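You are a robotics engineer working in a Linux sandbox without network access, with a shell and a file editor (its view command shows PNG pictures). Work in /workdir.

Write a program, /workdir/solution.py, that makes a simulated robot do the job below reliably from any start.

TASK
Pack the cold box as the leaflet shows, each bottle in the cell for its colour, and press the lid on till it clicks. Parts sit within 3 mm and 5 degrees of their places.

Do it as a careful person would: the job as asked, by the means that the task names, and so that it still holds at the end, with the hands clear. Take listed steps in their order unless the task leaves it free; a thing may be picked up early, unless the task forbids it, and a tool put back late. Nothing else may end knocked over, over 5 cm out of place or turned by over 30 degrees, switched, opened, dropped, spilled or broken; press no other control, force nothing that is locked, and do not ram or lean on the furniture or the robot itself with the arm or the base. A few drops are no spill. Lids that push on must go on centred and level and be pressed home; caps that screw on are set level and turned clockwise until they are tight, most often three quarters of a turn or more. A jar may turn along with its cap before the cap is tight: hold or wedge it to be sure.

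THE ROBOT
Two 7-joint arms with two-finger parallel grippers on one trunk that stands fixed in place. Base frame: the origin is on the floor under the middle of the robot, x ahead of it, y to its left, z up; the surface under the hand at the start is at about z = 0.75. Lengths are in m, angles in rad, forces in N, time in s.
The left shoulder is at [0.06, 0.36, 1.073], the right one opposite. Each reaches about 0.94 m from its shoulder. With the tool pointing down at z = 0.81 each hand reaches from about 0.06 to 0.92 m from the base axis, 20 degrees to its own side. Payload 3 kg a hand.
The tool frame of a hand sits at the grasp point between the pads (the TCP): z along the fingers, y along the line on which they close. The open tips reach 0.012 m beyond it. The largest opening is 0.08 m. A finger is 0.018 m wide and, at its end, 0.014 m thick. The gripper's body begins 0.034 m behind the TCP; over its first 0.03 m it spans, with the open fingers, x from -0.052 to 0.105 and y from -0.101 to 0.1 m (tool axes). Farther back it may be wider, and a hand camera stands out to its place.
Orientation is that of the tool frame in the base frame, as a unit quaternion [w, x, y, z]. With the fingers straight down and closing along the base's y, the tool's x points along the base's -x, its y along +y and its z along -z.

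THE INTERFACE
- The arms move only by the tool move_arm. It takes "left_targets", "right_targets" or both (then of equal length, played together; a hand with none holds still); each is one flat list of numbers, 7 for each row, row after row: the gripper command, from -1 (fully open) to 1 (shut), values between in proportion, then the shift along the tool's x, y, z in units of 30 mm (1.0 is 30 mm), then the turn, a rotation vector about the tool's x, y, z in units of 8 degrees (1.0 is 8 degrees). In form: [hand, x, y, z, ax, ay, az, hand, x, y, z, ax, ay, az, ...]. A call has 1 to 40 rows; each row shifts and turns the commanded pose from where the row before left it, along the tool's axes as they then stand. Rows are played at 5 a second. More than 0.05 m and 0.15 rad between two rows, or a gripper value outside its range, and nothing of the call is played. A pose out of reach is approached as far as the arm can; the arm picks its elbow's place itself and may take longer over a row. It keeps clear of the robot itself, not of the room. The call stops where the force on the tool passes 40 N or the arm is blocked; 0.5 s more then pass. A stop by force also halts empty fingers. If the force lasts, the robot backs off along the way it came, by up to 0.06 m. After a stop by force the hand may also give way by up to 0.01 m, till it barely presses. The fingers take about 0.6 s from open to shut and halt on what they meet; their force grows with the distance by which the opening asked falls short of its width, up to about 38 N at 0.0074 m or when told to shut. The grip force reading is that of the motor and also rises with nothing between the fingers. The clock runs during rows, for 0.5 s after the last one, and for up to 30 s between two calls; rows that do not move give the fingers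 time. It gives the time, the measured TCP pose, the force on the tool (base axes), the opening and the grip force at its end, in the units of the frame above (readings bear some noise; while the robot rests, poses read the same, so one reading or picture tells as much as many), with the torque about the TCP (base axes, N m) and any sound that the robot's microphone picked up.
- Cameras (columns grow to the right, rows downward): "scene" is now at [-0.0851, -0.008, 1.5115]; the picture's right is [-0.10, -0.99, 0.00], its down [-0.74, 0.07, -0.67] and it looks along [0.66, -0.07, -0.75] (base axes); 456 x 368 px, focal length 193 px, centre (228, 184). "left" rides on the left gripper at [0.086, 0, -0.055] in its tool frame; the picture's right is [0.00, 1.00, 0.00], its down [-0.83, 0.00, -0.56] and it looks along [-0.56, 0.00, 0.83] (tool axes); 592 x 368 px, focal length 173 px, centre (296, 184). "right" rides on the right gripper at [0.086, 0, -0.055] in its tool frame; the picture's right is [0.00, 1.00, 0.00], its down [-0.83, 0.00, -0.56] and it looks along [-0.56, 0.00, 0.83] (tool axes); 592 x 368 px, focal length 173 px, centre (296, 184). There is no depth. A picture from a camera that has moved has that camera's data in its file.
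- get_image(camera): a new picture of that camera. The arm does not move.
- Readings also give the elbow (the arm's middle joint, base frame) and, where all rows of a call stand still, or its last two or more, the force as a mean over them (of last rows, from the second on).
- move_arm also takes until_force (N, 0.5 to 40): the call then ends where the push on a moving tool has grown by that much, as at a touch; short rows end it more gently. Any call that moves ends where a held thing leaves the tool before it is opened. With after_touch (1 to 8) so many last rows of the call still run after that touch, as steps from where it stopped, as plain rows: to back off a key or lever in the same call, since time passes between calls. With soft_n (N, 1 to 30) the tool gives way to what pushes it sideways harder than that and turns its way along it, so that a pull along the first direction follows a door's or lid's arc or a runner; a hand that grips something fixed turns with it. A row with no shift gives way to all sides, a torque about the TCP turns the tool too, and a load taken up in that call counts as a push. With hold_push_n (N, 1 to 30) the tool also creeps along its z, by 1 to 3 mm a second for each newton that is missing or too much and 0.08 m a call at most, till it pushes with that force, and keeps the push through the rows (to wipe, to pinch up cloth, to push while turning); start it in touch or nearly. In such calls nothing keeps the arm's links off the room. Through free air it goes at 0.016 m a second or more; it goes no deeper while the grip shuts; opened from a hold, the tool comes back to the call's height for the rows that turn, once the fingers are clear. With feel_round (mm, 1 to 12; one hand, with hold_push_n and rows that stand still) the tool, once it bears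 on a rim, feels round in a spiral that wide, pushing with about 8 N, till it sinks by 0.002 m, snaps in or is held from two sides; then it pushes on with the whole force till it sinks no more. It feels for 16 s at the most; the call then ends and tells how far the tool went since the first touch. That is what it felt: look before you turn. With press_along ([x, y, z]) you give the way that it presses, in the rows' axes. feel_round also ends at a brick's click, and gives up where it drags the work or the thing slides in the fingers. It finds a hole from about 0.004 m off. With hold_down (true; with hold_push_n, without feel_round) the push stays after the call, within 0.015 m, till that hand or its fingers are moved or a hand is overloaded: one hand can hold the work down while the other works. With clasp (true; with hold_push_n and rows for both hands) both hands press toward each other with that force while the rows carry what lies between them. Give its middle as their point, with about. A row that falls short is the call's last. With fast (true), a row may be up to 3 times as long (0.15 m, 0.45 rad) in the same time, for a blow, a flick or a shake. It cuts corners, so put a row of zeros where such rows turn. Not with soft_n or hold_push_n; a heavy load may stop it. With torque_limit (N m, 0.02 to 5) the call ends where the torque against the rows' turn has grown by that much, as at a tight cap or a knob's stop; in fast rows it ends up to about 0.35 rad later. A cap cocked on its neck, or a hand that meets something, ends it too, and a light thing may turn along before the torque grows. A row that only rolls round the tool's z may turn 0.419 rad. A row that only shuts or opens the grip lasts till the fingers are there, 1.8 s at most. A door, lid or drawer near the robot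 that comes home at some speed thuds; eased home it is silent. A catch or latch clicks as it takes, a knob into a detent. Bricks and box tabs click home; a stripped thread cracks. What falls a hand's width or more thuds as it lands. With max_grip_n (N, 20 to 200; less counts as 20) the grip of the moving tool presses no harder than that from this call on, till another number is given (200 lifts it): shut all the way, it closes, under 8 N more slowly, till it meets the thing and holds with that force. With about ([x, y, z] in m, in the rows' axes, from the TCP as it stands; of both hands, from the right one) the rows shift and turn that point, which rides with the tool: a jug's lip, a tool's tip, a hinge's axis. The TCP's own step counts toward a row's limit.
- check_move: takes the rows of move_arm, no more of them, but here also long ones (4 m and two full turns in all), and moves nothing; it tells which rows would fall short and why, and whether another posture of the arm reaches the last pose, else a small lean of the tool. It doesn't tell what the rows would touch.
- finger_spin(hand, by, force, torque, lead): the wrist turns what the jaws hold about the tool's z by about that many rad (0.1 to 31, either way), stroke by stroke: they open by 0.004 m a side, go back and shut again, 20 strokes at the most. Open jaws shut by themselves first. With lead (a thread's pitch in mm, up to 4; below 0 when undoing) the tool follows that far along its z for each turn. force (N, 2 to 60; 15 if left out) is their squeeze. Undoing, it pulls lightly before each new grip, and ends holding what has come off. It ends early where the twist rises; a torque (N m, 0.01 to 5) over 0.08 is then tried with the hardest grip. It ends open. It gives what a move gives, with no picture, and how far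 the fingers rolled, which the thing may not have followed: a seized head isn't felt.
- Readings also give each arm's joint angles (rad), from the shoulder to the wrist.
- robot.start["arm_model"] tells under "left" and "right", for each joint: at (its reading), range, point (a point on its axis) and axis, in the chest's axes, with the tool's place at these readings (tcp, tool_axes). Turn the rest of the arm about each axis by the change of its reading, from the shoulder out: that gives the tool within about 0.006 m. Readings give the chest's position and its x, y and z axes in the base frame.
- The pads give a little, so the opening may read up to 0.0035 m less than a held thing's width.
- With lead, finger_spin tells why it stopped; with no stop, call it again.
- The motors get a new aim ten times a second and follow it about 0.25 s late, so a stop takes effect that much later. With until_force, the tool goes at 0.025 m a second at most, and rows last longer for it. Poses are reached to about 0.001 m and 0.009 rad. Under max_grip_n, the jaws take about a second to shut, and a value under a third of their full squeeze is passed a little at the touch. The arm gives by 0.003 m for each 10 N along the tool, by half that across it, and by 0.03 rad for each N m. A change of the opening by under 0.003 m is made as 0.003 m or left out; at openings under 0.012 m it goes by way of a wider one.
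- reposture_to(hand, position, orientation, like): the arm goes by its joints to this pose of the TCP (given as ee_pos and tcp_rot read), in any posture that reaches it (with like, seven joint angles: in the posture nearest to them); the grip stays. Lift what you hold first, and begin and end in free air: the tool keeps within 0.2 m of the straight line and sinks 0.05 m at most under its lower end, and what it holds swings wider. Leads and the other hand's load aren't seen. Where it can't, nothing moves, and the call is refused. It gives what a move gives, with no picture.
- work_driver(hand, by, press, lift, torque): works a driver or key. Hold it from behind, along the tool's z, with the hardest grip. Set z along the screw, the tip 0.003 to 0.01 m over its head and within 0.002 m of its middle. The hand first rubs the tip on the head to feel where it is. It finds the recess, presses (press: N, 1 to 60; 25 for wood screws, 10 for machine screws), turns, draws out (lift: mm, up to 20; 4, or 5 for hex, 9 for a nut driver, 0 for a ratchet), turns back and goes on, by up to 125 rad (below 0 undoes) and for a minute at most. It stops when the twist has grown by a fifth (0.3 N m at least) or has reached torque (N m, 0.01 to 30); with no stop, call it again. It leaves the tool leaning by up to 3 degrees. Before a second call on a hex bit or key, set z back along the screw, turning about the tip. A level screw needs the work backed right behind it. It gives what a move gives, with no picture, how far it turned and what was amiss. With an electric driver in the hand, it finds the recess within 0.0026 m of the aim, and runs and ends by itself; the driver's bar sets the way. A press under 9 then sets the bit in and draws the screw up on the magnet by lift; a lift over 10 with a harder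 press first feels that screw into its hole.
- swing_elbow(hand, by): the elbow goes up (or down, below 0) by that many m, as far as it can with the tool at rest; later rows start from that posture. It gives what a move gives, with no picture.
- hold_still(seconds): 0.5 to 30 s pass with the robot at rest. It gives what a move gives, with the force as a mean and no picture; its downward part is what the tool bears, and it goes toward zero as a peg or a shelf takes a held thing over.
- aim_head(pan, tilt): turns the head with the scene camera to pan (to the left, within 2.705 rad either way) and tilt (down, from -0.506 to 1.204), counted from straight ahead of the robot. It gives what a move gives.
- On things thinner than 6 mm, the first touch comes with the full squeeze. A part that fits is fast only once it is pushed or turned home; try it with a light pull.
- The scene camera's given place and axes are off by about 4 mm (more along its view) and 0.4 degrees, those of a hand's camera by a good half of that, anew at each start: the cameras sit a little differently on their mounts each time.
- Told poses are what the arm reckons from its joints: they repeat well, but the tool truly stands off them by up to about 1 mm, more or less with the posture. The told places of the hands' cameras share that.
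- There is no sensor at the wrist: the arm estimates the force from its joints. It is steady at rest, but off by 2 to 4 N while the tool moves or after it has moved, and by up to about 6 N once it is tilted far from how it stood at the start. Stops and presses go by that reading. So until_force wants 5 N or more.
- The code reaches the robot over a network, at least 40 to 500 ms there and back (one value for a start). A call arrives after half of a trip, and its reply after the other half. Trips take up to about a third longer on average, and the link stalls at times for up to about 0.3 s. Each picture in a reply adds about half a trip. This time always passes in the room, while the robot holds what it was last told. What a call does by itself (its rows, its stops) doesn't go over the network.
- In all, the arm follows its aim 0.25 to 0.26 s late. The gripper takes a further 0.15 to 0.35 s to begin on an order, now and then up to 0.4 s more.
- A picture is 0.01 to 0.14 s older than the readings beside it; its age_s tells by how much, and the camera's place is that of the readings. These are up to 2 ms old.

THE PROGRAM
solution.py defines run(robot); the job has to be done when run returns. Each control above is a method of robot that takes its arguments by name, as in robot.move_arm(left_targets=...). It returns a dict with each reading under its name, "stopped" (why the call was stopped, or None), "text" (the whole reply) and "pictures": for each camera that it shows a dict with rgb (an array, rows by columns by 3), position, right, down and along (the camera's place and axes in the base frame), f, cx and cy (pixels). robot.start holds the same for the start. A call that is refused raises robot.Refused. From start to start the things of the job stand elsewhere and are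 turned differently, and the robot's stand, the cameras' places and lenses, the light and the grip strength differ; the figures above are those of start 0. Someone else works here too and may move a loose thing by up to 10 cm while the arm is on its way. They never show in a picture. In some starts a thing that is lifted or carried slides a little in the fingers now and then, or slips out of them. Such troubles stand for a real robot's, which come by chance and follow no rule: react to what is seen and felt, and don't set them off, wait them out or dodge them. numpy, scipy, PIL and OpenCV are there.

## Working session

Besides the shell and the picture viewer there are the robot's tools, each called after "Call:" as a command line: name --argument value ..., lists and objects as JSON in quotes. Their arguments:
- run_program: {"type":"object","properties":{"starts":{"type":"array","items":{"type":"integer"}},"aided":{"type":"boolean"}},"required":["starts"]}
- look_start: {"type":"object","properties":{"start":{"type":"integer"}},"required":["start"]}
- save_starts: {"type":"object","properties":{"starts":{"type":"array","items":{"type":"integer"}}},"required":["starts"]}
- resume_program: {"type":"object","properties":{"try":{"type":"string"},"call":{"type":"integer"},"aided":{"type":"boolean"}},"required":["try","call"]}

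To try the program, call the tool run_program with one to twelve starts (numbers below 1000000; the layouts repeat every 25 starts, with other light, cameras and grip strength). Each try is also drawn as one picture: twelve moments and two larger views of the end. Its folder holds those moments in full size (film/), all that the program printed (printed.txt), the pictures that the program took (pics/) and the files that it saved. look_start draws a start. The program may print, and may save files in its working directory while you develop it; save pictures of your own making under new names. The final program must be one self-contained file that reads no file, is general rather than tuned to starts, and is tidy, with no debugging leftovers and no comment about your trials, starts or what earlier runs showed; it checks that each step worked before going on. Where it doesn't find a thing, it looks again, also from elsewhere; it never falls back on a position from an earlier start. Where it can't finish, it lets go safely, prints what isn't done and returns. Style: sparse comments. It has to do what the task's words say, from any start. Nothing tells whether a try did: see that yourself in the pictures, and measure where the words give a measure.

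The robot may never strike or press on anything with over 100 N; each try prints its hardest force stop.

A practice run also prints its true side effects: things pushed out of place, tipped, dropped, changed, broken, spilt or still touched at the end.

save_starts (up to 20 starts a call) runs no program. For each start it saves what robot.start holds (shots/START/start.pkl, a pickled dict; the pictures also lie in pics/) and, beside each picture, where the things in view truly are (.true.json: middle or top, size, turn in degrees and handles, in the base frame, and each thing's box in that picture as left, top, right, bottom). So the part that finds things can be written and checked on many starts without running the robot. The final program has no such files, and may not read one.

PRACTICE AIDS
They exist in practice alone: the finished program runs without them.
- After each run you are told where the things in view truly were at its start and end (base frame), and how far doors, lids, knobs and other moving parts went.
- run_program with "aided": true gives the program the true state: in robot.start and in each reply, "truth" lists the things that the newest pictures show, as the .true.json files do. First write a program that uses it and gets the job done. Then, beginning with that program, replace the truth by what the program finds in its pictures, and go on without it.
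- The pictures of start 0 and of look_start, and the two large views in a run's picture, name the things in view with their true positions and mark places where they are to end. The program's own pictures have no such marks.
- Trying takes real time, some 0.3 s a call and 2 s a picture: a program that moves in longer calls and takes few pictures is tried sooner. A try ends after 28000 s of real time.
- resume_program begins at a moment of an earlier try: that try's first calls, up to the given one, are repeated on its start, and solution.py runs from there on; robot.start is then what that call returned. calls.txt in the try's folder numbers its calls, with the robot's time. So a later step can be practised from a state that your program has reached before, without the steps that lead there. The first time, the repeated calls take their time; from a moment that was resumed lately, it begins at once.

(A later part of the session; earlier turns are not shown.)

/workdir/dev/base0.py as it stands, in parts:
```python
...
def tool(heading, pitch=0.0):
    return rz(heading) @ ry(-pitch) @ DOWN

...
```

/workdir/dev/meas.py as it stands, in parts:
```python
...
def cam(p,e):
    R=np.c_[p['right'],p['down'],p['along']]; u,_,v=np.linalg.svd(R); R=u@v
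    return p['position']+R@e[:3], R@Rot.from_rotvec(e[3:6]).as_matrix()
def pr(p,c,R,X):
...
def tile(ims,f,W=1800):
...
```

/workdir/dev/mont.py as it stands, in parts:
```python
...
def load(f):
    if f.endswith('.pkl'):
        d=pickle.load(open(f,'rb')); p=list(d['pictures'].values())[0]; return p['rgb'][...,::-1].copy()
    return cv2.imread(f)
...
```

View /workdir/v/a.png

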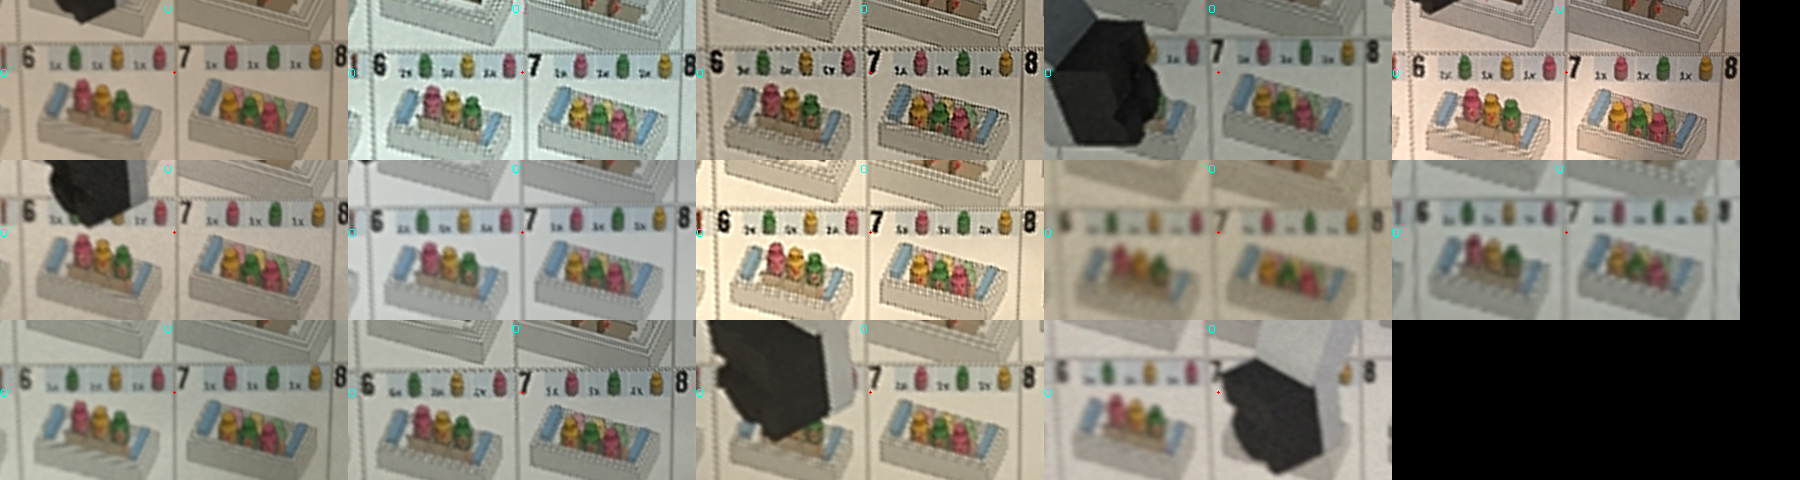

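```bash
cd /workdir/dev && cat > p1_geo.py <<'E'
"""Packs the cold box as its leaflet shows and presses the lid on.

Every part is a small 3-D model that is fitted to the pictures. The box frame has its origin under
the middle of the box, x toward the logger's end and y away from the parts' holders.
"""
import itertools

import cv2
import numpy as np
from scipy.spatial.transform import Rotation

UP = np.array([0.0, 0.0, 1.0])
DOWN = np.diag([-1.0, 1.0, -1.0])


class Trouble(Exception):
    """A step didn't work."""


# ---------------------------------------------------------------- geometry

def turn(vector):
    return Rotation.from_rotvec(vector).as_matrix()


def turn_of(matrix):
    return Rotation.from_matrix(matrix).as_rotvec()


def pose(position=(0, 0, 0), axes=None):
    T = np.eye(4)
    T[:3, 3] = position
    if axes is not None:
        T[:3, :3] = axes
    return T


def flat(x, y, z=0.0, yaw=0.0):
    c, s = np.cos(yaw), np.sin(yaw)
    return np.array([[c, -s, 0, x], [s, c, 0, y], [0, 0, 1, z], [0, 0, 0, 1.0]])


def twist(six):
    return pose(six[:3], turn(six[3:]))


def inv(T):
    return pose(-T[:3, 3] @ T[:3, :3], T[:3, :3].T)


def carry(T, points):
    return np.asarray(points, float) @ T[:3, :3].T + T[:3, 3]


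def shifted(T, by):
    return pose(T[:3, 3] + by, T[:3, :3])


def raised(T, by):
    return shifted(T, by * UP)


def unit(v):
    return v / (np.linalg.norm(v, axis=-1, keepdims=True) + 1e-12)


def wrap(angle):
    return (angle + np.pi) % (2 * np.pi) - np.pi


def yaw_of(T):
    return np.arctan2(T[1, 0], T[0, 0])


def tilt_of(T):
    return np.arccos(np.clip(T[2, 2], -1, 1))


def swing_to(axis):
    """The shortest turn that takes the upward direction to this axis, as a rotation vector."""
    normal = np.cross(UP, axis)
    return unit(normal) * np.arctan2(np.linalg.norm(normal), axis[2])


def tool_axes(heading, pitch=0.0):
    """Fingers down, the camera looking toward heading; pitch swings the fingertips that way."""
    return turn([0, 0, heading]) @ turn([0, -pitch, 0]) @ DOWN


# ---------------------------------------------------------------- shapes

SIDES = 12


def block(x0, x1, y0, y1, z0, z1):
    """A convex solid is a set of planes, (normal, -offset) in each row."""
    (x0, x1), (y0, y1) = sorted((x0, x1)), sorted((y0, y1))
    planes = [(1, 0, 0, -x1), (-1, 0, 0, x0), (0, 1, 0, -y1), (0, -1, 0, y0), (0, 0, 1, -z1), (0, 0, -1, z0)]
    return np.array(planes + planes[:1] * (SIDES - 4), float)


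def cone(r0, z0, r1, z1):
    a = np.arange(SIDES) * 2 * np.pi / SIDES
    slope = (r1 - r0) / (z1 - z0)
    side = np.c_[np.cos(a), np.sin(a), np.full(SIDES, -slope), np.full(SIDES, slope * z0 - r0)]
    return np.vstack([side / np.hypot(1, slope), [(0, 0, 1, -z1), (0, 0, -1, z0)]])


def outline(hx, hy, z):
    c = [(-hx, -hy, z), (hx, -hy, z), (hx, hy, z), (-hx, hy, z)]
    return [(c[i], c[(i + 1) % 4]) for i in range(4)]


def posts(hx, hy, z0, z1):
    return [((x, y, z0), (x, y, z1)) for x in (-hx, hx) for y in (-hy, hy)]


def ring(x, y, z, r, start=0.0, end=2 * np.pi, n=24):
    a = np.linspace(start, end, n + 1)
    p = np.c_[x + 1.004 * r * np.cos(a), y + 1.004 * r * np.sin(a), np.full(n + 1, z)]
    return list(zip(p[:-1], p[1:]))


def skin(x0, x1, y0, y1, z0, z1, step):
    """Points all over the faces of a block."""
    axes = [np.linspace(a, b, int(np.ceil(abs(b - a) / step)) + 1) for a, b in ((x0, x1), (y0, y1), (z0, z1))]
    grid = np.stack(np.meshgrid(*axes, indexing='ij'), -1)
    inner = np.zeros(grid.shape[:3], bool)
    inner[1:-1, 1:-1, 1:-1] = True
    return grid[~inner]


class Shape:
    """Edges to be found in pictures, solids that hide and obstruct, and points on the surface."""

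    def __init__(self, lines, solids, hull, shrink=0.0004):
        self.lines = np.array(lines, float).reshape(-1, 2, 3)
        self.solids = np.array(solids)
        self.hull = np.array(hull, float)
        self.shrink = shrink
        self.height = self.hull[:, 2].max()
        self.middle = (self.hull.min(0) + self.hull.max(0)) / 2
        self.radius = np.linalg.norm(self.hull - self.middle, axis=1).max()

    def edges(self, eye):
        return self.lines


class Round(Shape):
    """A body of revolution, given as (radius, height) pairs from the foot up."""

    def __init__(self, profile, creases):
        self.sections = [(*a, *b) for a, b in zip(profile, profile[1:]) if b[1] > a[1]]
        self.profile, self.creases = profile, creases
        a = np.arange(12) * np.pi / 6
        hull = [(r * np.cos(t), r * np.sin(t), z) for r0, z0, r1, z1 in self.sections for t in a
                for r, z in np.linspace((r0, z0), (r1, z1), int((z1 - z0) / 0.015) + 2)]
        super().__init__([], [cone(*s) for s in self.sections], hull, shrink=0.0012)

    def edges(self, eye):
        away, toward = np.hypot(*eye[:2]) + 1e-9, np.arctan2(eye[1], eye[0])
        lines = []
        for r0, z0, r1, z1 in self.sections:
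            k = (r0 + (r1 - r0) * (eye[2] - z0) / (z1 - z0)) / away
            if abs(k) < 1 and z1 - z0 > 0.005:
                for a in (toward + np.arccos(k), toward - np.arccos(k)):
                    lines.append([(r * np.cos(a), r * np.sin(a), z) for r, z in ((r0, z0), (r1, z1))])
        for r, z in self.creases:
            lines += ring(0, 0, z, r, n=24 if r > 0.01 else 12)
        return np.array(lines, float)


FLOOR, RIB, SHOULDER, RIM = 0.016, 0.060, 0.074, 0.084
BOARD_THICK = 0.009
HOLE = (0.086, -0.0268)
SLOT_X = 0.0247
CELL_X, CELL_Y = 0.051, 0.026
POCKET_X = 0.107
LID_BODY, LID_TOP = 0.050, 0.070


def box_shape():
    lines = outline(0.134, 0.0665, SHOULDER) + outline(0.126, 0.0585, RIM) + outline(0.118, 0.0505, RIM)
    lines += posts(0.134, 0.0665, 0.015, SHOULDER) + ring(*HOLE, RIB, 0.0066, n=12)
    solids = [block(-0.134, 0.134, -0.0665, 0.0665, 0, FLOOR)]
    for s in (1, -1):
        lines.append(((s * 0.0962, -0.0505, RIB), (s * 0.0962, 0.0505, RIB)))
        for t in (0.002, -0.002):
            lines += [((s * 0.076, t, RIB), (s * 0.076, np.sign(t) * 0.0505, RIB)),
                      ((s * 0.076, t, RIB), (s * 0.0837, t, RIB)), ((s * 0.076, t, RIB), (s * 0.076, t, FLOOR))]
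        solids += [block(s * 0.118, s * 0.134, -0.0665, 0.0665, 0, SHOULDER),
                   block(s * 0.118, s * 0.126, -0.0585, 0.0585, 0, RIM),
                   block(-0.134, 0.134, s * 0.0505, s * 0.0665, 0, SHOULDER),
                   block(-0.126, 0.126, s * 0.0505, s * 0.0585, 0, RIM),
                   block(s * 0.076, s * 0.0962, -0.0505, 0.0505, 0, RIB)]
    return Shape(lines, solids, skin(-0.134, 0.134, -0.0665, 0.0665, 0, RIM, 0.02))


def card_shape(half, slots):
    t, h = 0.0015, 0.056
    ends = [-half] + [x + d for x in slots for d in (-0.0048, 0.0048)] + [half]
    lines = posts(half, t, 0.003, h) + [((x, -t, z), (x, t, z)) for x in (-half, half) for z in (0, h)]
    for y in (-t, t):
        lines += [((a, y, h), (b, y, h)) for a, b in zip(ends[::2], ends[1::2])]
        lines += [((x + d, y, 0.030), (x + d, y, 0.052)) for x in slots for d in (-0.0018, 0.0018)]
        lines += [((s * 0.006, y, 0), (s * half, y, 0)) for s in (-1, 1)]
    return Shape(lines, [block(-half, half, -t, t, 0, h)], skin(-half, half, -t, t, 0, h, 0.015), 0.0002)


class Pack(Shape):
    """A slab with rounded edges, of which only the silhouette is sharp."""

    HALF, ROUND = np.array([0.049, 0.010, 0.043]), 0.004

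    def __init__(self):
        x, y, z = self.HALF
        super().__init__([], [block(-x, x, -y, y, 0, 2 * z)], skin(-x, x, -y, y, 0, 2 * z, 0.02), 0.003)

    def edges(self, eye):
        core, lines = self.HALF - self.ROUND, []
        eye = eye - self.middle
        for along in range(3):
            i, j = (along + 1) % 3, (along + 2) % 3
            for signs in itertools.product((1, -1), repeat=2):
                centre = core[[i, j]] * signs
                d = eye[[i, j]] - centre
                spread = np.arccos(min(1, self.ROUND / np.linalg.norm(d)))
                for a in np.arctan2(d[1], d[0]) + np.array([spread, -spread]):
                    normal = np.array([np.cos(a), np.sin(a)])
                    if (normal * signs >= 0).all():
                        line = np.zeros((2, 3))
                        line[:, [i, j]] = centre + self.ROUND * normal
                        line[:, along] = -core[along], core[along]
                        lines.append(line + self.middle)
        return np.array(lines).reshape(-1, 2, 3)


def lid_shape():
    x, y, hx, hy = 0.1342, 0.0666, 0.0444, 0.0126
    lines = outline(x, y, 0) + outline(x, y, LID_BODY) + posts(x, y, 0, LID_BODY)
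    lines += outline(hx, hy, LID_BODY) + outline(hx, hy, LID_TOP - 0.0004) + posts(hx, hy, LID_BODY, LID_TOP)
    solids = [block(-x, x, -y, y, 0, LID_BODY), block(-hx, hx, -hy, hy, LID_BODY - 0.002, LID_TOP - 0.0004)]
    return Shape(lines, solids, np.vstack([skin(-x, x, -y, y, 0, LID_BODY, 0.025), [(0, 0, LID_TOP)]]))


SLANT = pose((0, 0, 0.1325), turn([np.radians(54), 0, 0]))


def leaflet_shape():
    x, y = 0.21, 0.162
    sheet, foot = block(-x, x, -y, y, -0.02, 0) @ inv(SLANT), block(-x, x, 0.0, 0.1, 0, 0.12)
    return Shape(carry(SLANT, outline(x, y, 0)), [sheet, foot], carry(SLANT, skin(-x, x, -y, y, -0.02, 0, 0.1)))


# Holders on the packing board: the part that stands in it, and its place in the box frame.
HOLDERS = [('long divider', -0.030, -0.124, 0), ('short divider', -0.095, -0.180, 0),
           ('short divider', 0.035, -0.180, 0), ('ice pack', 0.235, -0.147, np.pi / 2),
           ('ice pack', 0.315, -0.147, np.pi / 2), ('logger', 0.145, -0.137, 0)]
HOLDER_SIZE = {'long divider': (0.062, 0.012, 0.015), 'short divider': (0.040, 0.012, 0.015),
               'ice pack': (0.040, 0.020, 0.015), 'logger': (0.016, 0.016, 0.025)}
BOARD_SPAN = (-0.39, 0.39, -0.21, 0.086)


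def board_shape():
    solids = [block(*BOARD_SPAN, -0.02, 0), block(-0.9, 0.7, -0.25, 0.6, -0.1, -BOARD_THICK),
              block(-0.145, 0.145, -0.035, 0.035, -0.01, 0.012), block(-0.05, 0.05, -0.078, 0.078, -0.01, 0.012)]
    for name, x, y, yaw in HOLDERS:
        hx, hy, h = HOLDER_SIZE[name]
        solids.append(block(-hx, hx, -hy, hy, -0.01, h) @ inv(flat(x, y, 0, yaw)))
    return Shape([], solids, skin(-0.9, 0.7, -0.25, 0.6, -0.1, 0.025, 1.0))


def backdrop_shape():
    """The goods behind the board, of which the robot keeps clear."""
    span = (-0.45, 0.13, 0.135, 0.5, -0.01, 0.75)
    return Shape([], [block(*span)], skin(*span, 1.0))


SHAPES = {
    'box': box_shape(), 'board': board_shape(), 'backdrop': backdrop_shape(), 'leaflet': leaflet_shape(),
    'lid': lid_shape(), 'long divider': card_shape(0.0827, (-SLOT_X, SLOT_X)),
    'short divider': card_shape(0.0493, ()), 'ice pack': Pack(),
    'logger': Round([(0.0056, 0), (0.0056, 0.061), (0.0073, 0.064), (0.0073, 0.088)], [(0.0073, 0.0876)]),
    'bottle': Round([(0.0185, 0), (0.0211, 0.003), (0.0211, 0.060), (0.0147, 0.073), (0.0147, 0.092)],
                    [(0.0185, 0), (0.0211, 0.060), (0.0147, 0.073), (0.0147, 0.0917)]),
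}


class Thing:
    def __init__(self, kind, at, colour=None):
        self.kind, self.at, self.colour = kind, at, colour
        self.shape = SHAPES[kind]
        self.name = f'{colour} {kind}' if kind == 'bottle' else kind
        self.packed = False

    def solids(self):
        return self.shape.solids @ inv(self.at)

    def middle(self):
        return carry(self.at, self.shape.middle)


def gap(points, things, radii=0.0):
    """How far the points stay from the things; below zero where they enter them."""
    least = 0.05
    for thing in things:
        near = np.linalg.norm(points - thing.middle(), axis=1) - radii < thing.shape.radius + least
        if near.any():
            planes = thing.solids()
            depth = (planes[..., :3] @ points[near].T + planes[..., 3:]).max(1)
            least = min(least, (depth - (radii[near] if np.ndim(radii) else radii)).min())
    return least


def hidden(eye, points, solids, grown):
    """Which points a solid, grown by so much, hides from the eye."""
    start = solids[..., :3] @ eye + solids[..., 3] - grown
    rate = solids[..., :3] @ (points - eye).T
    rate[np.abs(rate) < 1e-12] = 1e-12
    t = -start[..., None] / rate
    enter, leave = np.where(rate < 0, t, 0).max(1), np.where(rate > 0, t, 1).min(1)
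    return (np.maximum(enter, 0) < np.minimum(leave, 1)).any(0)


E
cat > p2_arm.py <<'E'
# ---------------------------------------------------------------- arms

EYE = pose((0.086, 0, -0.055), np.array([[0, 1, 0], [-0.8268, 0, -0.5624], [-0.5624, 0, 0.8268]]).T)
WIDE = 0.08
PALM = np.vstack([skin(-0.021, 0.021, -0.101, 0.101, -0.050, -0.0345, 0.011),
                  skin(-0.032, 0.032, -0.104, 0.104, -0.125, -0.058, 0.023),
                  skin(0.068, 0.105, -0.018, 0.018, -0.075, -0.036, 0.013),
                  skin(0.03, 0.07, -0.008, 0.008, -0.095, -0.062, 0.02)])
FINGER = np.array([(x, y, z) for z, w, y0, y1 in ((0.012, 0.009, 0.002, 0.014), (0.003, 0.009, 0, 0.015),
                                                  (-0.007, 0.0095, 0.002, 0.016), (-0.017, 0.0105, 0.008, 0.022),
                                                  (-0.027, 0.0105, 0.012, 0.027))
                   for x in (-w, 0, w) for y in (y0, (y0 + y1) / 2, y1)])


def hand_points(opening):
    finger = FINGER + (0, opening / 2, 0)
    return np.vstack([PALM, finger, finger * (1, -1, 1)])


def finger_solids(opening):
    w = opening / 2
    return np.array([block(-0.0105, 0.0105, s * (w + y0), s * (w + y1), z0, z1) for s in (1, -1)
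                     for y0, y1, z0, z1 in ((0, 0.015, -0.012, 0.012), (0.005, 0.027, -0.04, -0.008))])


class Arm:
    def __init__(self, robot, side):
        self.robot, self.side = robot, side
        self.sign = 1 if side == 'left' else -1
        start = robot.start
        model = start['arm_model'][side]
        chest = pose(start['chest position'], np.array(start['chest axes'], float).T)
        self.zero, self.range = np.array(model['at']), np.array(model['range'])
        self.points = carry(chest, model['point'])
        self.axes = unit(np.array(model['axis']) @ chest[:3, :3].T)
        self.tool = chest @ pose(model['tcp'], np.array(model['tool_axes']).T)
        self.shoulder = self.points[0]
        self.read(start)
        self.aim = self.at
        self.width = WIDE
        self.load = None
        self.hold = None

    def read(self, reply):
        w, x, y, z = reply[self.side + '_tcp_rot']
        self.at = pose(reply[self.side + '_ee_pos'], Rotation.from_quat([x, y, z, w]).as_matrix())
        self.joints = np.array(reply[self.side + '_joint angles'])
        self.force = np.array(reply[self.side + '_ft_force'])
        self.opening = reply[self.side + '_opening']
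        self.reply = reply

    def chain(self, q):
        """Tool axes and place, joint points and joint axes for rows of joint angles."""
        R, p = np.tile(np.eye(3), (len(q), 1, 1)), np.zeros((len(q), 3))
        points, axes = [], []
        for i in range(7):
            points.append(R @ self.points[i] + p)
            axes.append(R @ self.axes[i])
            R = R @ turn((q[:, i:i + 1] - self.zero[i]) * self.axes[i])
            p = points[-1] - R @ self.points[i]
        return R @ self.tool[:3, :3], R @ self.tool[:3, 3] + p, np.stack(points, 1), np.stack(axes, 1)

    def bearing(self, position):
        d = np.asarray(position) - self.shoulder
        return np.arctan2(d[..., 1], d[..., 0])

    def split(self, T):
        """A tool pose's lean, and its heading as the wrist gets there."""
        lean = swing_to(-T[:3, 2])
        centre = self.bearing(T[:3, 3]) + self.sign * self.range[6].mean()
        return lean, centre + wrap(yaw_of(turn(-lean) @ T[:3, :3] @ DOWN) - centre)

    def solve(self, poses):
        """Joint angles for tool poses with the elbow up, and how awkward each is (inf: out of reach)."""
        poses = np.array(poses)
        bearing = self.bearing(poses[:, :3, 3])
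        q = np.tile([0, 0.5, 0, 1.7, 0, 0.95, 0.0], (len(poses), 1))
        q[:, 0] = -self.sign * bearing
        q[:, 6] = self.sign * (np.array([self.split(T)[1] for T in poses]) - bearing)
        free = [0, 1, 3, 4, 5, 6]
        for _ in range(22):
            R, p, points, axes = self.chain(q)
            miss = np.c_[poses[:, :3, 3] - p, 0.3 * turn_of(poses[:, :3, :3] @ R.transpose(0, 2, 1))]
            J = np.concatenate([np.cross(axes, p[:, None] - points), 0.3 * axes], 2)[:, free]
            step = np.linalg.solve(J @ J.transpose(0, 2, 1) + 1e-4 * np.eye(6), J @ miss[..., None])[..., 0]
            q[:, free] += step / np.maximum(1, np.abs(step).max(1, keepdims=True) / 0.4)
            q[:, 3] = np.maximum(q[:, 3], 0.6)
        room = np.minimum(q - self.range[:, 0], self.range[:, 1] - q).min(1)
        cost = (4 * np.maximum(0, 1.1 - q[:, 3]) ** 2 + 6 * np.maximum(0, 0.5 - q[:, 5]) ** 2
                + 3 * np.maximum(0, 0.5 - room) ** 2 + 0.15 * q[:, 4] ** 2 + 0.03 * q[:, 6] ** 2)
        cost[(np.linalg.norm(miss, axis=1) > 0.0005) | (room < 0.12) | (q[:, 5] < 0.15)] = np.inf
        return q, cost

    def links(self, q):
        """Balls that cover the forearm and the wrist: their middles and radii."""
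        _, tip, points, axes = (a[0] for a in self.chain(q[None]))
        elbow, wrist, flange = points[3], points[5], points[6]
        balls = [(elbow + t * (wrist - elbow), 0.065) for t in (0, 0.25, 0.5, 0.75)]
        balls += [(wrist + t * axes[5], 0.055) for t in (-0.06, 0, 0.06)]
        balls += [(flange + t * unit(flange - tip), 0.05) for t in (0.035, 0.08, 0.13)]
        return np.array([b[0] for b in balls]), np.array([b[1] for b in balls])

    def between(self, A, B, step=0.04, angle=0.13):
        """Poses from A (left out) to B, turning the way round that the wrist allows."""
        (lean0, heading0), (lean1, heading1) = self.split(A), self.split(B)
        swept = np.linalg.norm(lean1 - lean0) + abs(heading1 - heading0)
        n = int(max(1, np.ceil(np.linalg.norm(B[:3, 3] - A[:3, 3]) / step), np.ceil(swept / angle)))
        return [pose(A[:3, 3] + t * (B[:3, 3] - A[:3, 3]),
                     turn(lean0 + t * (lean1 - lean0)) @ tool_axes(heading0 + t * (heading1 - heading0)))
                for t in np.arange(1, n + 1) / n]

    def play(self, poses, **options):
        """Leads the tool through the poses. Returns why it was stopped, or None."""
        grip = float(np.clip(1 - 2 * self.width / WIDE, -1, 1))
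        for first in range(0, len(poses), 40):
            rows = []
            for T in poses[first:first + 40]:
                step = inv(self.aim) @ T
                rows += [grip, *(step[:3, 3] / 0.03), *(turn_of(step[:3, :3]) / np.radians(8))]
                self.aim = T
            self.read(self.robot.move_arm(**{self.side + '_targets': [float(v) for v in rows]}, **options))
            off = inv(self.aim) @ self.at
            off = np.r_[off[:3, 3], turn_of(off[:3, :3])]
            if self.reply['stopped'] or 'hold_push_n' in options or np.linalg.norm(off[:3]) > 0.006:
                self.aim = self.at
            elif np.linalg.norm(self.force) < 6:
                self.aim = self.aim @ twist(0.3 * off)
            if self.reply['stopped']:
                return self.reply['stopped']
        return None

    def move(self, *goals, step=0.04, **options):
        poses = [self.aim]
        for goal in goals:
            poses += poses[1:][-1:] + self.between(poses[-1], goal, step)
        return self.play(poses[1:], **options)

    def short_of(self, T):
        off = inv(T) @ self.at
        return np.linalg.norm(off[:3, 3]) > 0.006 or np.linalg.norm(turn_of(off[:3, :3])) > 0.04

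    def jaws(self, width):
        self.width = width
        self.play([self.aim] * 3)

    def rest(self):
        self.read(self.robot.hold_still(seconds=0.5))


E
cat > p3_see.py <<'E'
# ---------------------------------------------------------------- pictures

class Camera:
    """What has been learnt of a camera: how it sits on its mount, and its colour cast."""

    def __init__(self, name):
        self.name = name
        self.mount = np.eye(4)
        self.gains = np.ones(3, np.float32)
        self.known = False


def ramp(value, low, high):
    return np.clip((value - low) / (high - low), 0, 1)


# Middle and half-width of the hue, and the least saturation.
HUES = {'pink': (338, 17, 0.36), 'green': (122, 26, 0.36), 'yellow': (45, 10, 0.70), 'blue': (208, 16, 0.50),
        'orange': (17, 10, 0.68), 'wood': (35, 13, 0.28)}
FLAVOURS = ('pink', 'green', 'yellow')


class View:
    def __init__(self, picture, camera, opening=None):
        axes = np.array([picture['right'], picture['down'], picture['along']], float).T
        self.told = pose(picture['position'], Rotation.from_matrix(axes).as_matrix())
        self.camera, self.opening = camera, opening
        self.f, self.centre = picture['f'], np.array([picture['cx'], picture['cy']])
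        self.rgb = cv2.GaussianBlur(np.asarray(picture['rgb'])[..., :3].astype(np.float32), (0, 0), 0.5)
        self.size = np.array(self.rgb.shape[1::-1])
        self.tool = None if opening is None else self.told @ inv(EYE)
        self.usable = np.ones(self.rgb.shape[:2], np.float32)
        if opening is not None:
            self.usable[int(self.centre[1] + 0.76 * self.f):] = 0
            for side in (1, -1):
                for part in (FINGER[:, 2] > -0.01, FINGER[:, 2] < 0):
                    points = np.vstack([FINGER[part], FINGER[part] - (0, 0, 0.008)]) + (0, opening / 2, 0)
                    pixels = self.pixels(carry(inv(EYE), points * (1, side, 1)))
                    cv2.fillConvexPoly(self.usable, cv2.convexHull(pixels.round().astype(np.int32)), 0)
            self.usable = cv2.erode(self.usable, np.ones((13, 13)))
        self.usable[:3] = self.usable[-3:] = self.usable[:, :3] = self.usable[:, -3:] = 0

    @property
    def eye(self):
        return self.told @ self.camera.mount

    def pixels(self, local):
        ahead = local[..., 2:] > 0.02
        return np.where(ahead, self.centre + self.f * local[..., :2] / np.maximum(local[..., 2:], 0.02), -99.0)

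    def project(self, points):
        return self.pixels(carry(inv(self.eye), points))

    @staticmethod
    def sample(image, pixels, method=cv2.INTER_LINEAR):
        spots = (pixels.reshape(-1, 2) - 0.5).astype(np.float32)
        count = len(spots)
        spots = np.vstack([spots, np.zeros((-count % 512 + 512, 2), np.float32)]).reshape(-1, 512, 2)
        values = cv2.remap(image, spots, None, method).reshape(-1, *image.shape[2:])
        return values[:count].reshape(pixels.shape[:-1] + image.shape[2:])

    def colours(self):
        """For each colour a picture that runs from 0 to 1 where that colour shows."""
        hue, saturation, value = cv2.split(cv2.cvtColor(self.rgb * self.camera.gains / 255, cv2.COLOR_RGB2HSV))
        lit = ramp(value, 0.05, 0.12) * self.usable
        maps = {name: lit * ramp(saturation, least - 0.08, least + 0.04)
                * ramp(np.abs((hue - middle + 180) % 360 - 180), width + 3, width - 3)
                for name, (middle, width, least) in HUES.items()}
        maps['wood'] *= 1 - maps['yellow']
        maps['white'] = self.usable * ramp(saturation, 0.3, 0.2) * ramp(value, 0.25, 0.4)
        return maps

    def find_edges(self, pixels, normals, reach):
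        """The offset along each normal to the likeliest edge within reach, and that edge's strength."""
        steps = np.arange(-reach - 1.5, reach + 1.51, 0.5)
        across = pixels[:, None] + steps[:, None] * normals[:, None]
        along = normals[:, None, ::-1] * (1, -1)
        profile = sum(self.sample(self.rgb, across + k * along, cv2.INTER_CUBIC) for k in (-1.3, 0, 1.3)) / 3
        slope = np.linalg.norm(profile[:, 2:] - profile[:, :-2], axis=2)
        peak = (slope[:, 1:-1] >= slope[:, :-2]) & (slope[:, 1:-1] > slope[:, 2:])
        merit = peak * np.sqrt(slope[:, 1:-1]) * np.exp(-0.5 * (steps[2:-2] / (0.7 * reach)) ** 2)
        row, best = np.arange(len(pixels)), merit.argmax(1)
        a, b, c = slope[row, best], slope[row, best + 1], slope[row, best + 2]
        return steps[best + 2] + 0.25 * (a - c) / np.minimum(a - 2 * b + c, -1e-6), b * (merit.max(1) > 0)


def visible_edges(view, eye, shape, at, others):
    """Points on the shape's edges that the view shows, with their pixels and normals."""
    local = inv(eye) @ at
    seen_from = inv(local)[:3, 3]
    lines = shape.edges(seen_from)
    span = np.linalg.norm(lines[:, 1] - lines[:, 0], axis=1)
    spacing = max(0.002, 3 * np.linalg.norm(seen_from - shape.middle) / view.f)
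    counts = np.maximum(1, span / spacing).astype(int)
    lines = np.repeat(lines, counts, axis=0)
    share = np.concatenate([(np.arange(n) + 0.5) / n for n in counts] + [np.zeros(0)])[:, None]
    points = lines[:, 0] + share * (lines[:, 1] - lines[:, 0])
    pixels = view.pixels(carry(local, points))
    along = view.pixels(carry(local, points + 1e-4 * unit(lines[:, 1] - lines[:, 0]))) - pixels
    keep = (view.sample(view.usable, pixels) > 0.99) & (np.linalg.norm(along, axis=1) > 1e-3)
    keep[keep] = ~hidden(seen_from, points[keep], shape.solids, -shape.shrink)
    for other in others:
        if keep.any():
            grown = -0.001 if other.kind in ('board', 'leaflet') else 0.0012
            keep[keep] = ~hidden(eye[:3, 3], carry(at, points[keep]), other.solids(), grown)
    return points[keep], pixels[keep], unit(along[keep])[:, ::-1] * (1, -1)


class Fit:
    """Fits a shape's pose to the edges in some views, from a guess and its spread (in the shape's axes).

    With learn, the mount of the views' camera is fitted too.
    """

    def __init__(self, shape, guess, spread, views, others=(), reaches=(5, 4, 3, 2.5, 2, 1.5), jitter=0.0003,
                 learn=False):
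        others = [o for o in others if o.kind != 'backdrop']
        mount = views[0].camera.mount
        sigma = [*spread] + ([0.0022] * 3 + [0.004] * 3 if learn else [1e-6] * 6)
        for view in views:
            slack = jitter if view.camera.known or learn else 0.004
            sigma += [slack] * 3 + [2 * slack] * 3
        sigma = np.array(sigma) + 1e-7
        x = np.zeros(len(sigma))
        base = np.r_[mount[:3, 3], turn_of(mount[:3, :3])] if learn else np.zeros(6)
        centre = pose(shape.middle)
        for reach in reaches:
            self.at = guess @ centre @ twist(x[:6]) @ inv(centre)
            prior = x.copy()
            prior[6:12] += base
            H, g, hits = np.diag(sigma ** -2), -prior / sigma ** 2, []
            for k, view in enumerate(views):
                own = slice(12 + 6 * k, 18 + 6 * k)
                eye = view.eye @ twist(x[6:12] + x[own])
                points, pixels, normals = visible_edges(view, eye, shape, self.at, others)
                if len(points) < 4:
                    continue
                offset, strength = view.find_edges(pixels, normals, reach)
                local = inv(eye) @ self.at
                seen = carry(local, points)
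                a = np.c_[normals, -(normals * seen[:, :2]).sum(1) / seen[:, 2]] * view.f / seen[:, 2:]
                b = a @ local[:3, :3]
                J = np.zeros((len(points), len(x)))
                J[:, :3] = a @ (inv(eye) @ guess)[:3, :3]
                J[:, 3:6] = np.cross(points - shape.middle, b)
                J[:, 6:12] = J[:, own] = -np.c_[a, np.cross(seen, a)]
                weight = ramp(strength, 2, 14) / (1 + (offset / (0.3 * reach)) ** 2) / 0.6 ** 2
                H += J.T @ (J * weight[:, None])
                g += J.T @ (weight * offset)
                hits.append(ramp(strength, 2.5, 6) * ramp(np.abs(offset), 1.0, 0.6))
            x += np.linalg.solve(H, g)
        self.at = guess @ centre @ twist(x[:6]) @ inv(centre)
        self.mount = mount @ twist(x[6:12])
        self.moved = x[:6]
        self.doubt = np.sqrt(np.diag(np.linalg.inv(H)))[:6]
        hits = np.concatenate(hits + [np.zeros(0)])
        self.count = len(hits)
        self.match = hits.sum() / (len(hits) + 5)
        self.merit = hits.sum() - 0.35 * len(hits) - 0.5 * np.sum((x[:6] / sigma[:6]) ** 2)


def best_fit(shape, guesses, spread, views, others=(), **options):
    return max((Fit(shape, guess, spread, views, others, **options) for guess in guesses), key=lambda f: f.merit)


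def around(T, dx, dy):
    return [T] + [T @ pose(d) for d in ((dx, 0, 0), (-dx, 0, 0), (0, dy, 0), (0, -dy, 0)) if any(d)]


class Plane:
    """A level grid of cells, for finding things by their look from above."""

    def __init__(self, frame, x0, x1, y0, y1, cell):
        self.frame, self.cell = frame, cell
        self.x, self.y = np.meshgrid(np.arange(x0, x1, cell), np.arange(y0, y1, cell))

    def points(self, z):
        return carry(self.frame, np.stack([self.x, self.y, np.full_like(self.x, z)], -1))

    def match(self, layer, spots, yaw):
        """For each cell, the layer's mean over the spots when they are turned by yaw and put there."""
        cells = np.round(np.asarray(spots)[:, :2] @ turn([0, 0, yaw])[:2, :2].T / self.cell).astype(int)
        half = np.abs(cells).max(0)
        kernel = np.zeros(2 * half[::-1] + 1, np.float32)
        np.add.at(kernel, (cells[:, 1] + half[1], cells[:, 0] + half[0]), 1 / len(cells))
        return cv2.filter2D(layer.astype(np.float32), -1, kernel, borderType=cv2.BORDER_CONSTANT)

    def peaks(self, scores, yaws, z, count, apart):
        """The best poses in a stack of scores, one layer for each yaw."""
        scores, found = np.array(scores), []
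        for _ in range(count):
            k, i, j = np.unravel_index(scores.argmax(), scores.shape)
            found.append((scores[k, i, j], self.frame @ flat(self.x[i, j], self.y[i, j], z, yaws[k])))
            near = np.hypot(self.x - self.x[i, j], self.y - self.y[i, j]) < apart
            for m in np.flatnonzero(np.abs(wrap(np.array(yaws) - yaws[k])) < 0.15):
                scores[m][near] = -9
        return found


def patch(x0, x1, y0, y1, step=0.01):
    return np.array(list(itertools.product(np.arange(x0, x1 + 1e-6, step), np.arange(y0, y1 + 1e-6, step))))


def find_board(views, table):
    """Likely places of the box, from the colours of the packing board and of what stands on it."""
    plane = Plane(np.eye(4), -0.2, 1.5, -1.2, 1.4, 0.008)
    maps = [view.colours() for view in views]

    def layer(colour, z):
        pixels = [view.project(plane.points(table + BOARD_THICK + z)) for view in views]
        shows = sum(View.sample(m[colour], p) for m, p in zip(maps, pixels))
        return shows / (sum(View.sample(v.usable, p) for v, p in zip(views, pixels)) + 0.5)

    x0, x1, y0, y1 = BOARD_SPAN
    packs = [(x, y + d) for name, x, y, _ in HOLDERS if name == 'ice pack' for d in np.linspace(-0.04, 0.04, 9)]
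    beyond = np.vstack([patch(x0, x1, y0 - 0.035, y0 - 0.015), patch(x1 + 0.015, x1 + 0.06, y0, y1)])
    wood, blue, white = layer('wood', 0), layer('blue', 0.075) + layer('blue', 0.045), layer('white', 0.075)
    terms = [(wood, patch(x0 + 0.1, x1 - 0.01, y0 + 0.01, -0.08), 1.0), (wood, beyond, -1.0), (blue, packs, 0.5),
             (blue, np.array(packs) + (0, 0.11), -0.25), (layer('orange', 0.075), [HOLDERS[-1][1:3]], 0.2),
             (white - layer('wood', 0.075), patch(-0.125, 0.125, -0.06, 0.06), 0.7)]
    yaws = np.radians(np.arange(-180, 1, 2.5))
    scores = [sum(w * plane.match(image, spots, yaw) for image, spots, w in terms) for yaw in yaws]
    return plane.peaks(scores, yaws, table + BOARD_THICK, 3, 0.03)


E
cat > lab.py <<'E'
"""dev: load the parts into one namespace"""
import glob,pickle,json,sys,time
for f in sorted(glob.glob('/workdir/dev/p[0-9]_*.py')): exec(compile(open(f).read(),f,'exec'))
from meas import tile
def truth(i):
    t={}
    for c in ['scene','right','left']:
        for x in json.load(open(f'/workdir/shots/{i%25}/pics/000_{c}.true.json'))['things']: t[(x['name'],tuple(x['centre']))]=x
    return list(t.values())
def true_box(i):
    T=truth(i); b=[x for x in T if x['name']=='cold box']
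    if b: return flat(*b[0]['centre'][:2],.759,np.radians(b[0]['yaw']))
    b=[x for x in T if x['name']=='long divider'][0]; return flat(*b['centre'][:2],.759,np.radians(b['yaw']))@pose((.03,.124,0))
def overlay(view,things,others=(),s=3,crop=True):
    im=cv2.resize(np.clip(view.rgb[...,::-1],0,255).astype(np.uint8),None,fx=s,fy=s,interpolation=cv2.INTER_CUBIC); allp=[]
    for t in things:
        _,px,_=visible_edges(view,view.eye,t.shape,t.at,[o for o in others if o is not t and o.kind!='backdrop']); allp.append(px)
        for a in px: cv2.circle(im,(int(a[0]*s),int(a[1]*s)),1,(0,0,255) if t.colour not in('pink','orange') else (255,255,0),-1)
    allp=np.vstack(allp) if allp else []
    if crop and len(allp):
        lo=np.maximum((allp.min(0)-12)*s,0).astype(int); hi=((allp.max(0)+12)*s).astype(int); im=im[lo[1]:hi[1],lo[0]:hi[0]]
    return im[::-1,::-1] if view.opening is not None else im
E
cat > /tmp/a.py <<'E'
import sys; sys.path.insert(0,'/workdir/dev')
from lab import *
for i in range(15):
    d=pickle.load(open(f'/workdir/shots/{i}/start.pkl','rb')); t=time.time()
    V=[View(d['pictures'][c],Camera(c),None if c=='scene' else .08) for c in('scene','left','right')]
    r=find_board(V,.75); B=true_box(i); s=''
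    for sc,T in r:
        e=inv(B)@T; s+=' | %.2f %s %.1f'%(sc,(e[:2,3]*1000).round(0),np.degrees(yaw_of(e)))
    f=best_fit(SHAPES['box'],around(r[0][1],.01,.01),[.015,.015,.003,1e-3,1e-3,.04],V); e=inv(B)@f.at
    print(i,s,'fit',(e[:3,3]*1000).round(0),np.degrees(yaw_of(e)).round(1),f.match.round(2),round(time.time()-t,1))
E
python3 /tmp/a.py
```

```text
0  | 1.96 [7. 3.] -0.0 | 1.58 [-16. -20.] 5.0 | 1.55 [30. 25.] -7.5 fit [ 2.  2. -1.] 0.0 0.91 1.5
1  | 1.99 [ 2. -1.] 0.0 | 1.54 [-22. -25.] 7.5 | 1.47 [26. 23.] -10.0 fit [-1. -1.  1.] 0.1 0.9 1.4
2  | 1.98 [ 1. -2.] -0.0 | 1.67 [-11. -36.] 5.0 | 1.62 [23. 21.] -7.5 fit [ 2. -3. -1.] -0.2 0.92 1.4
3  | 2.02 [-4. -8.] 2.5 | 1.60 [13. 20.] -5.0 | 1.46 [-21. -37.] 7.5 fit [-2.  2. -2.] 0.8 0.83 1.4
4  | 1.91 [ 4. -7.] 0.0 | 1.66 [28. 17.] -7.5 | 1.54 [-28. -15.] 5.0 fit [ 6. -1.  0.] -0.2 0.79 1.4
5  | 1.84 [ 1. -4.] -0.0 | 1.47 [-16. -32.] 2.5 | 1.43 [23. 19.] -7.5 fit [ 0.  1. -2.] -0.2 0.84 1.4
6  | 1.96 [2. 5.] -0.0 | 1.64 [-15. -23.] 7.5 | 1.62 [30. 22.] -7.5 fit [ 2. -2.  1.] -0.1 0.91 1.4
7  | 1.86 [-4. -8.] -0.0 | 1.61 [13. 21.] -5.0 | 1.45 [-26. -30.] 10.0 fit [-5. -2. -1.] 0.3 0.83 1.4
8  | 1.78 [ 1. -3.] -0.0 | 1.52 [24. 20.] -7.5 | 1.44 [-16. -31.] 5.0 fit [ 0. -2. -2.] 0.2 0.9 1.4
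9  | 1.71 [-4.  3.] -0.0 | 1.43 [24. 20.] -7.5 | 1.38 [-27. -20.] 7.5 fit [2. 0. 0.] 0.1 0.85 1.4
10  | 2.15 [-10.  -5.] 2.5 | 1.70 [14. 19.] -5.0 | 1.67 [-18. -37.] 5.0 fit [-1.  0. -0.] 0.5 0.88 1.4
11  | 1.89 [-4. -1.] -0.0 | 1.54 [-21. -30.] 5.0 | 1.48 [18. 21.] -5.0 fit [ 2. -2. -1.] 0.2 0.91 1.4
12  | 1.97 [6. 2.] -0.0 | 1.61 [29. 25.] -7.5 | 1.58 [-16. -21.] 7.5 fit [11.  2.  4.] -0.2 0.85 1.4
13  | 1.84 [-3. -1.] -2.5 | 1.59 [19. 22.] -7.5 | 1.56 [-20. -29.] 5.0 fit [-1. -1. -1.] -0.1 0.9 1.4
14  | 1.92 [-4. -1.] -0.0 | 1.69 [-21. -29.] 5.0 | 1.58 [19. 22.] -7.5 fit [6. 0. 1.] -0.1 0.92 1.4
```

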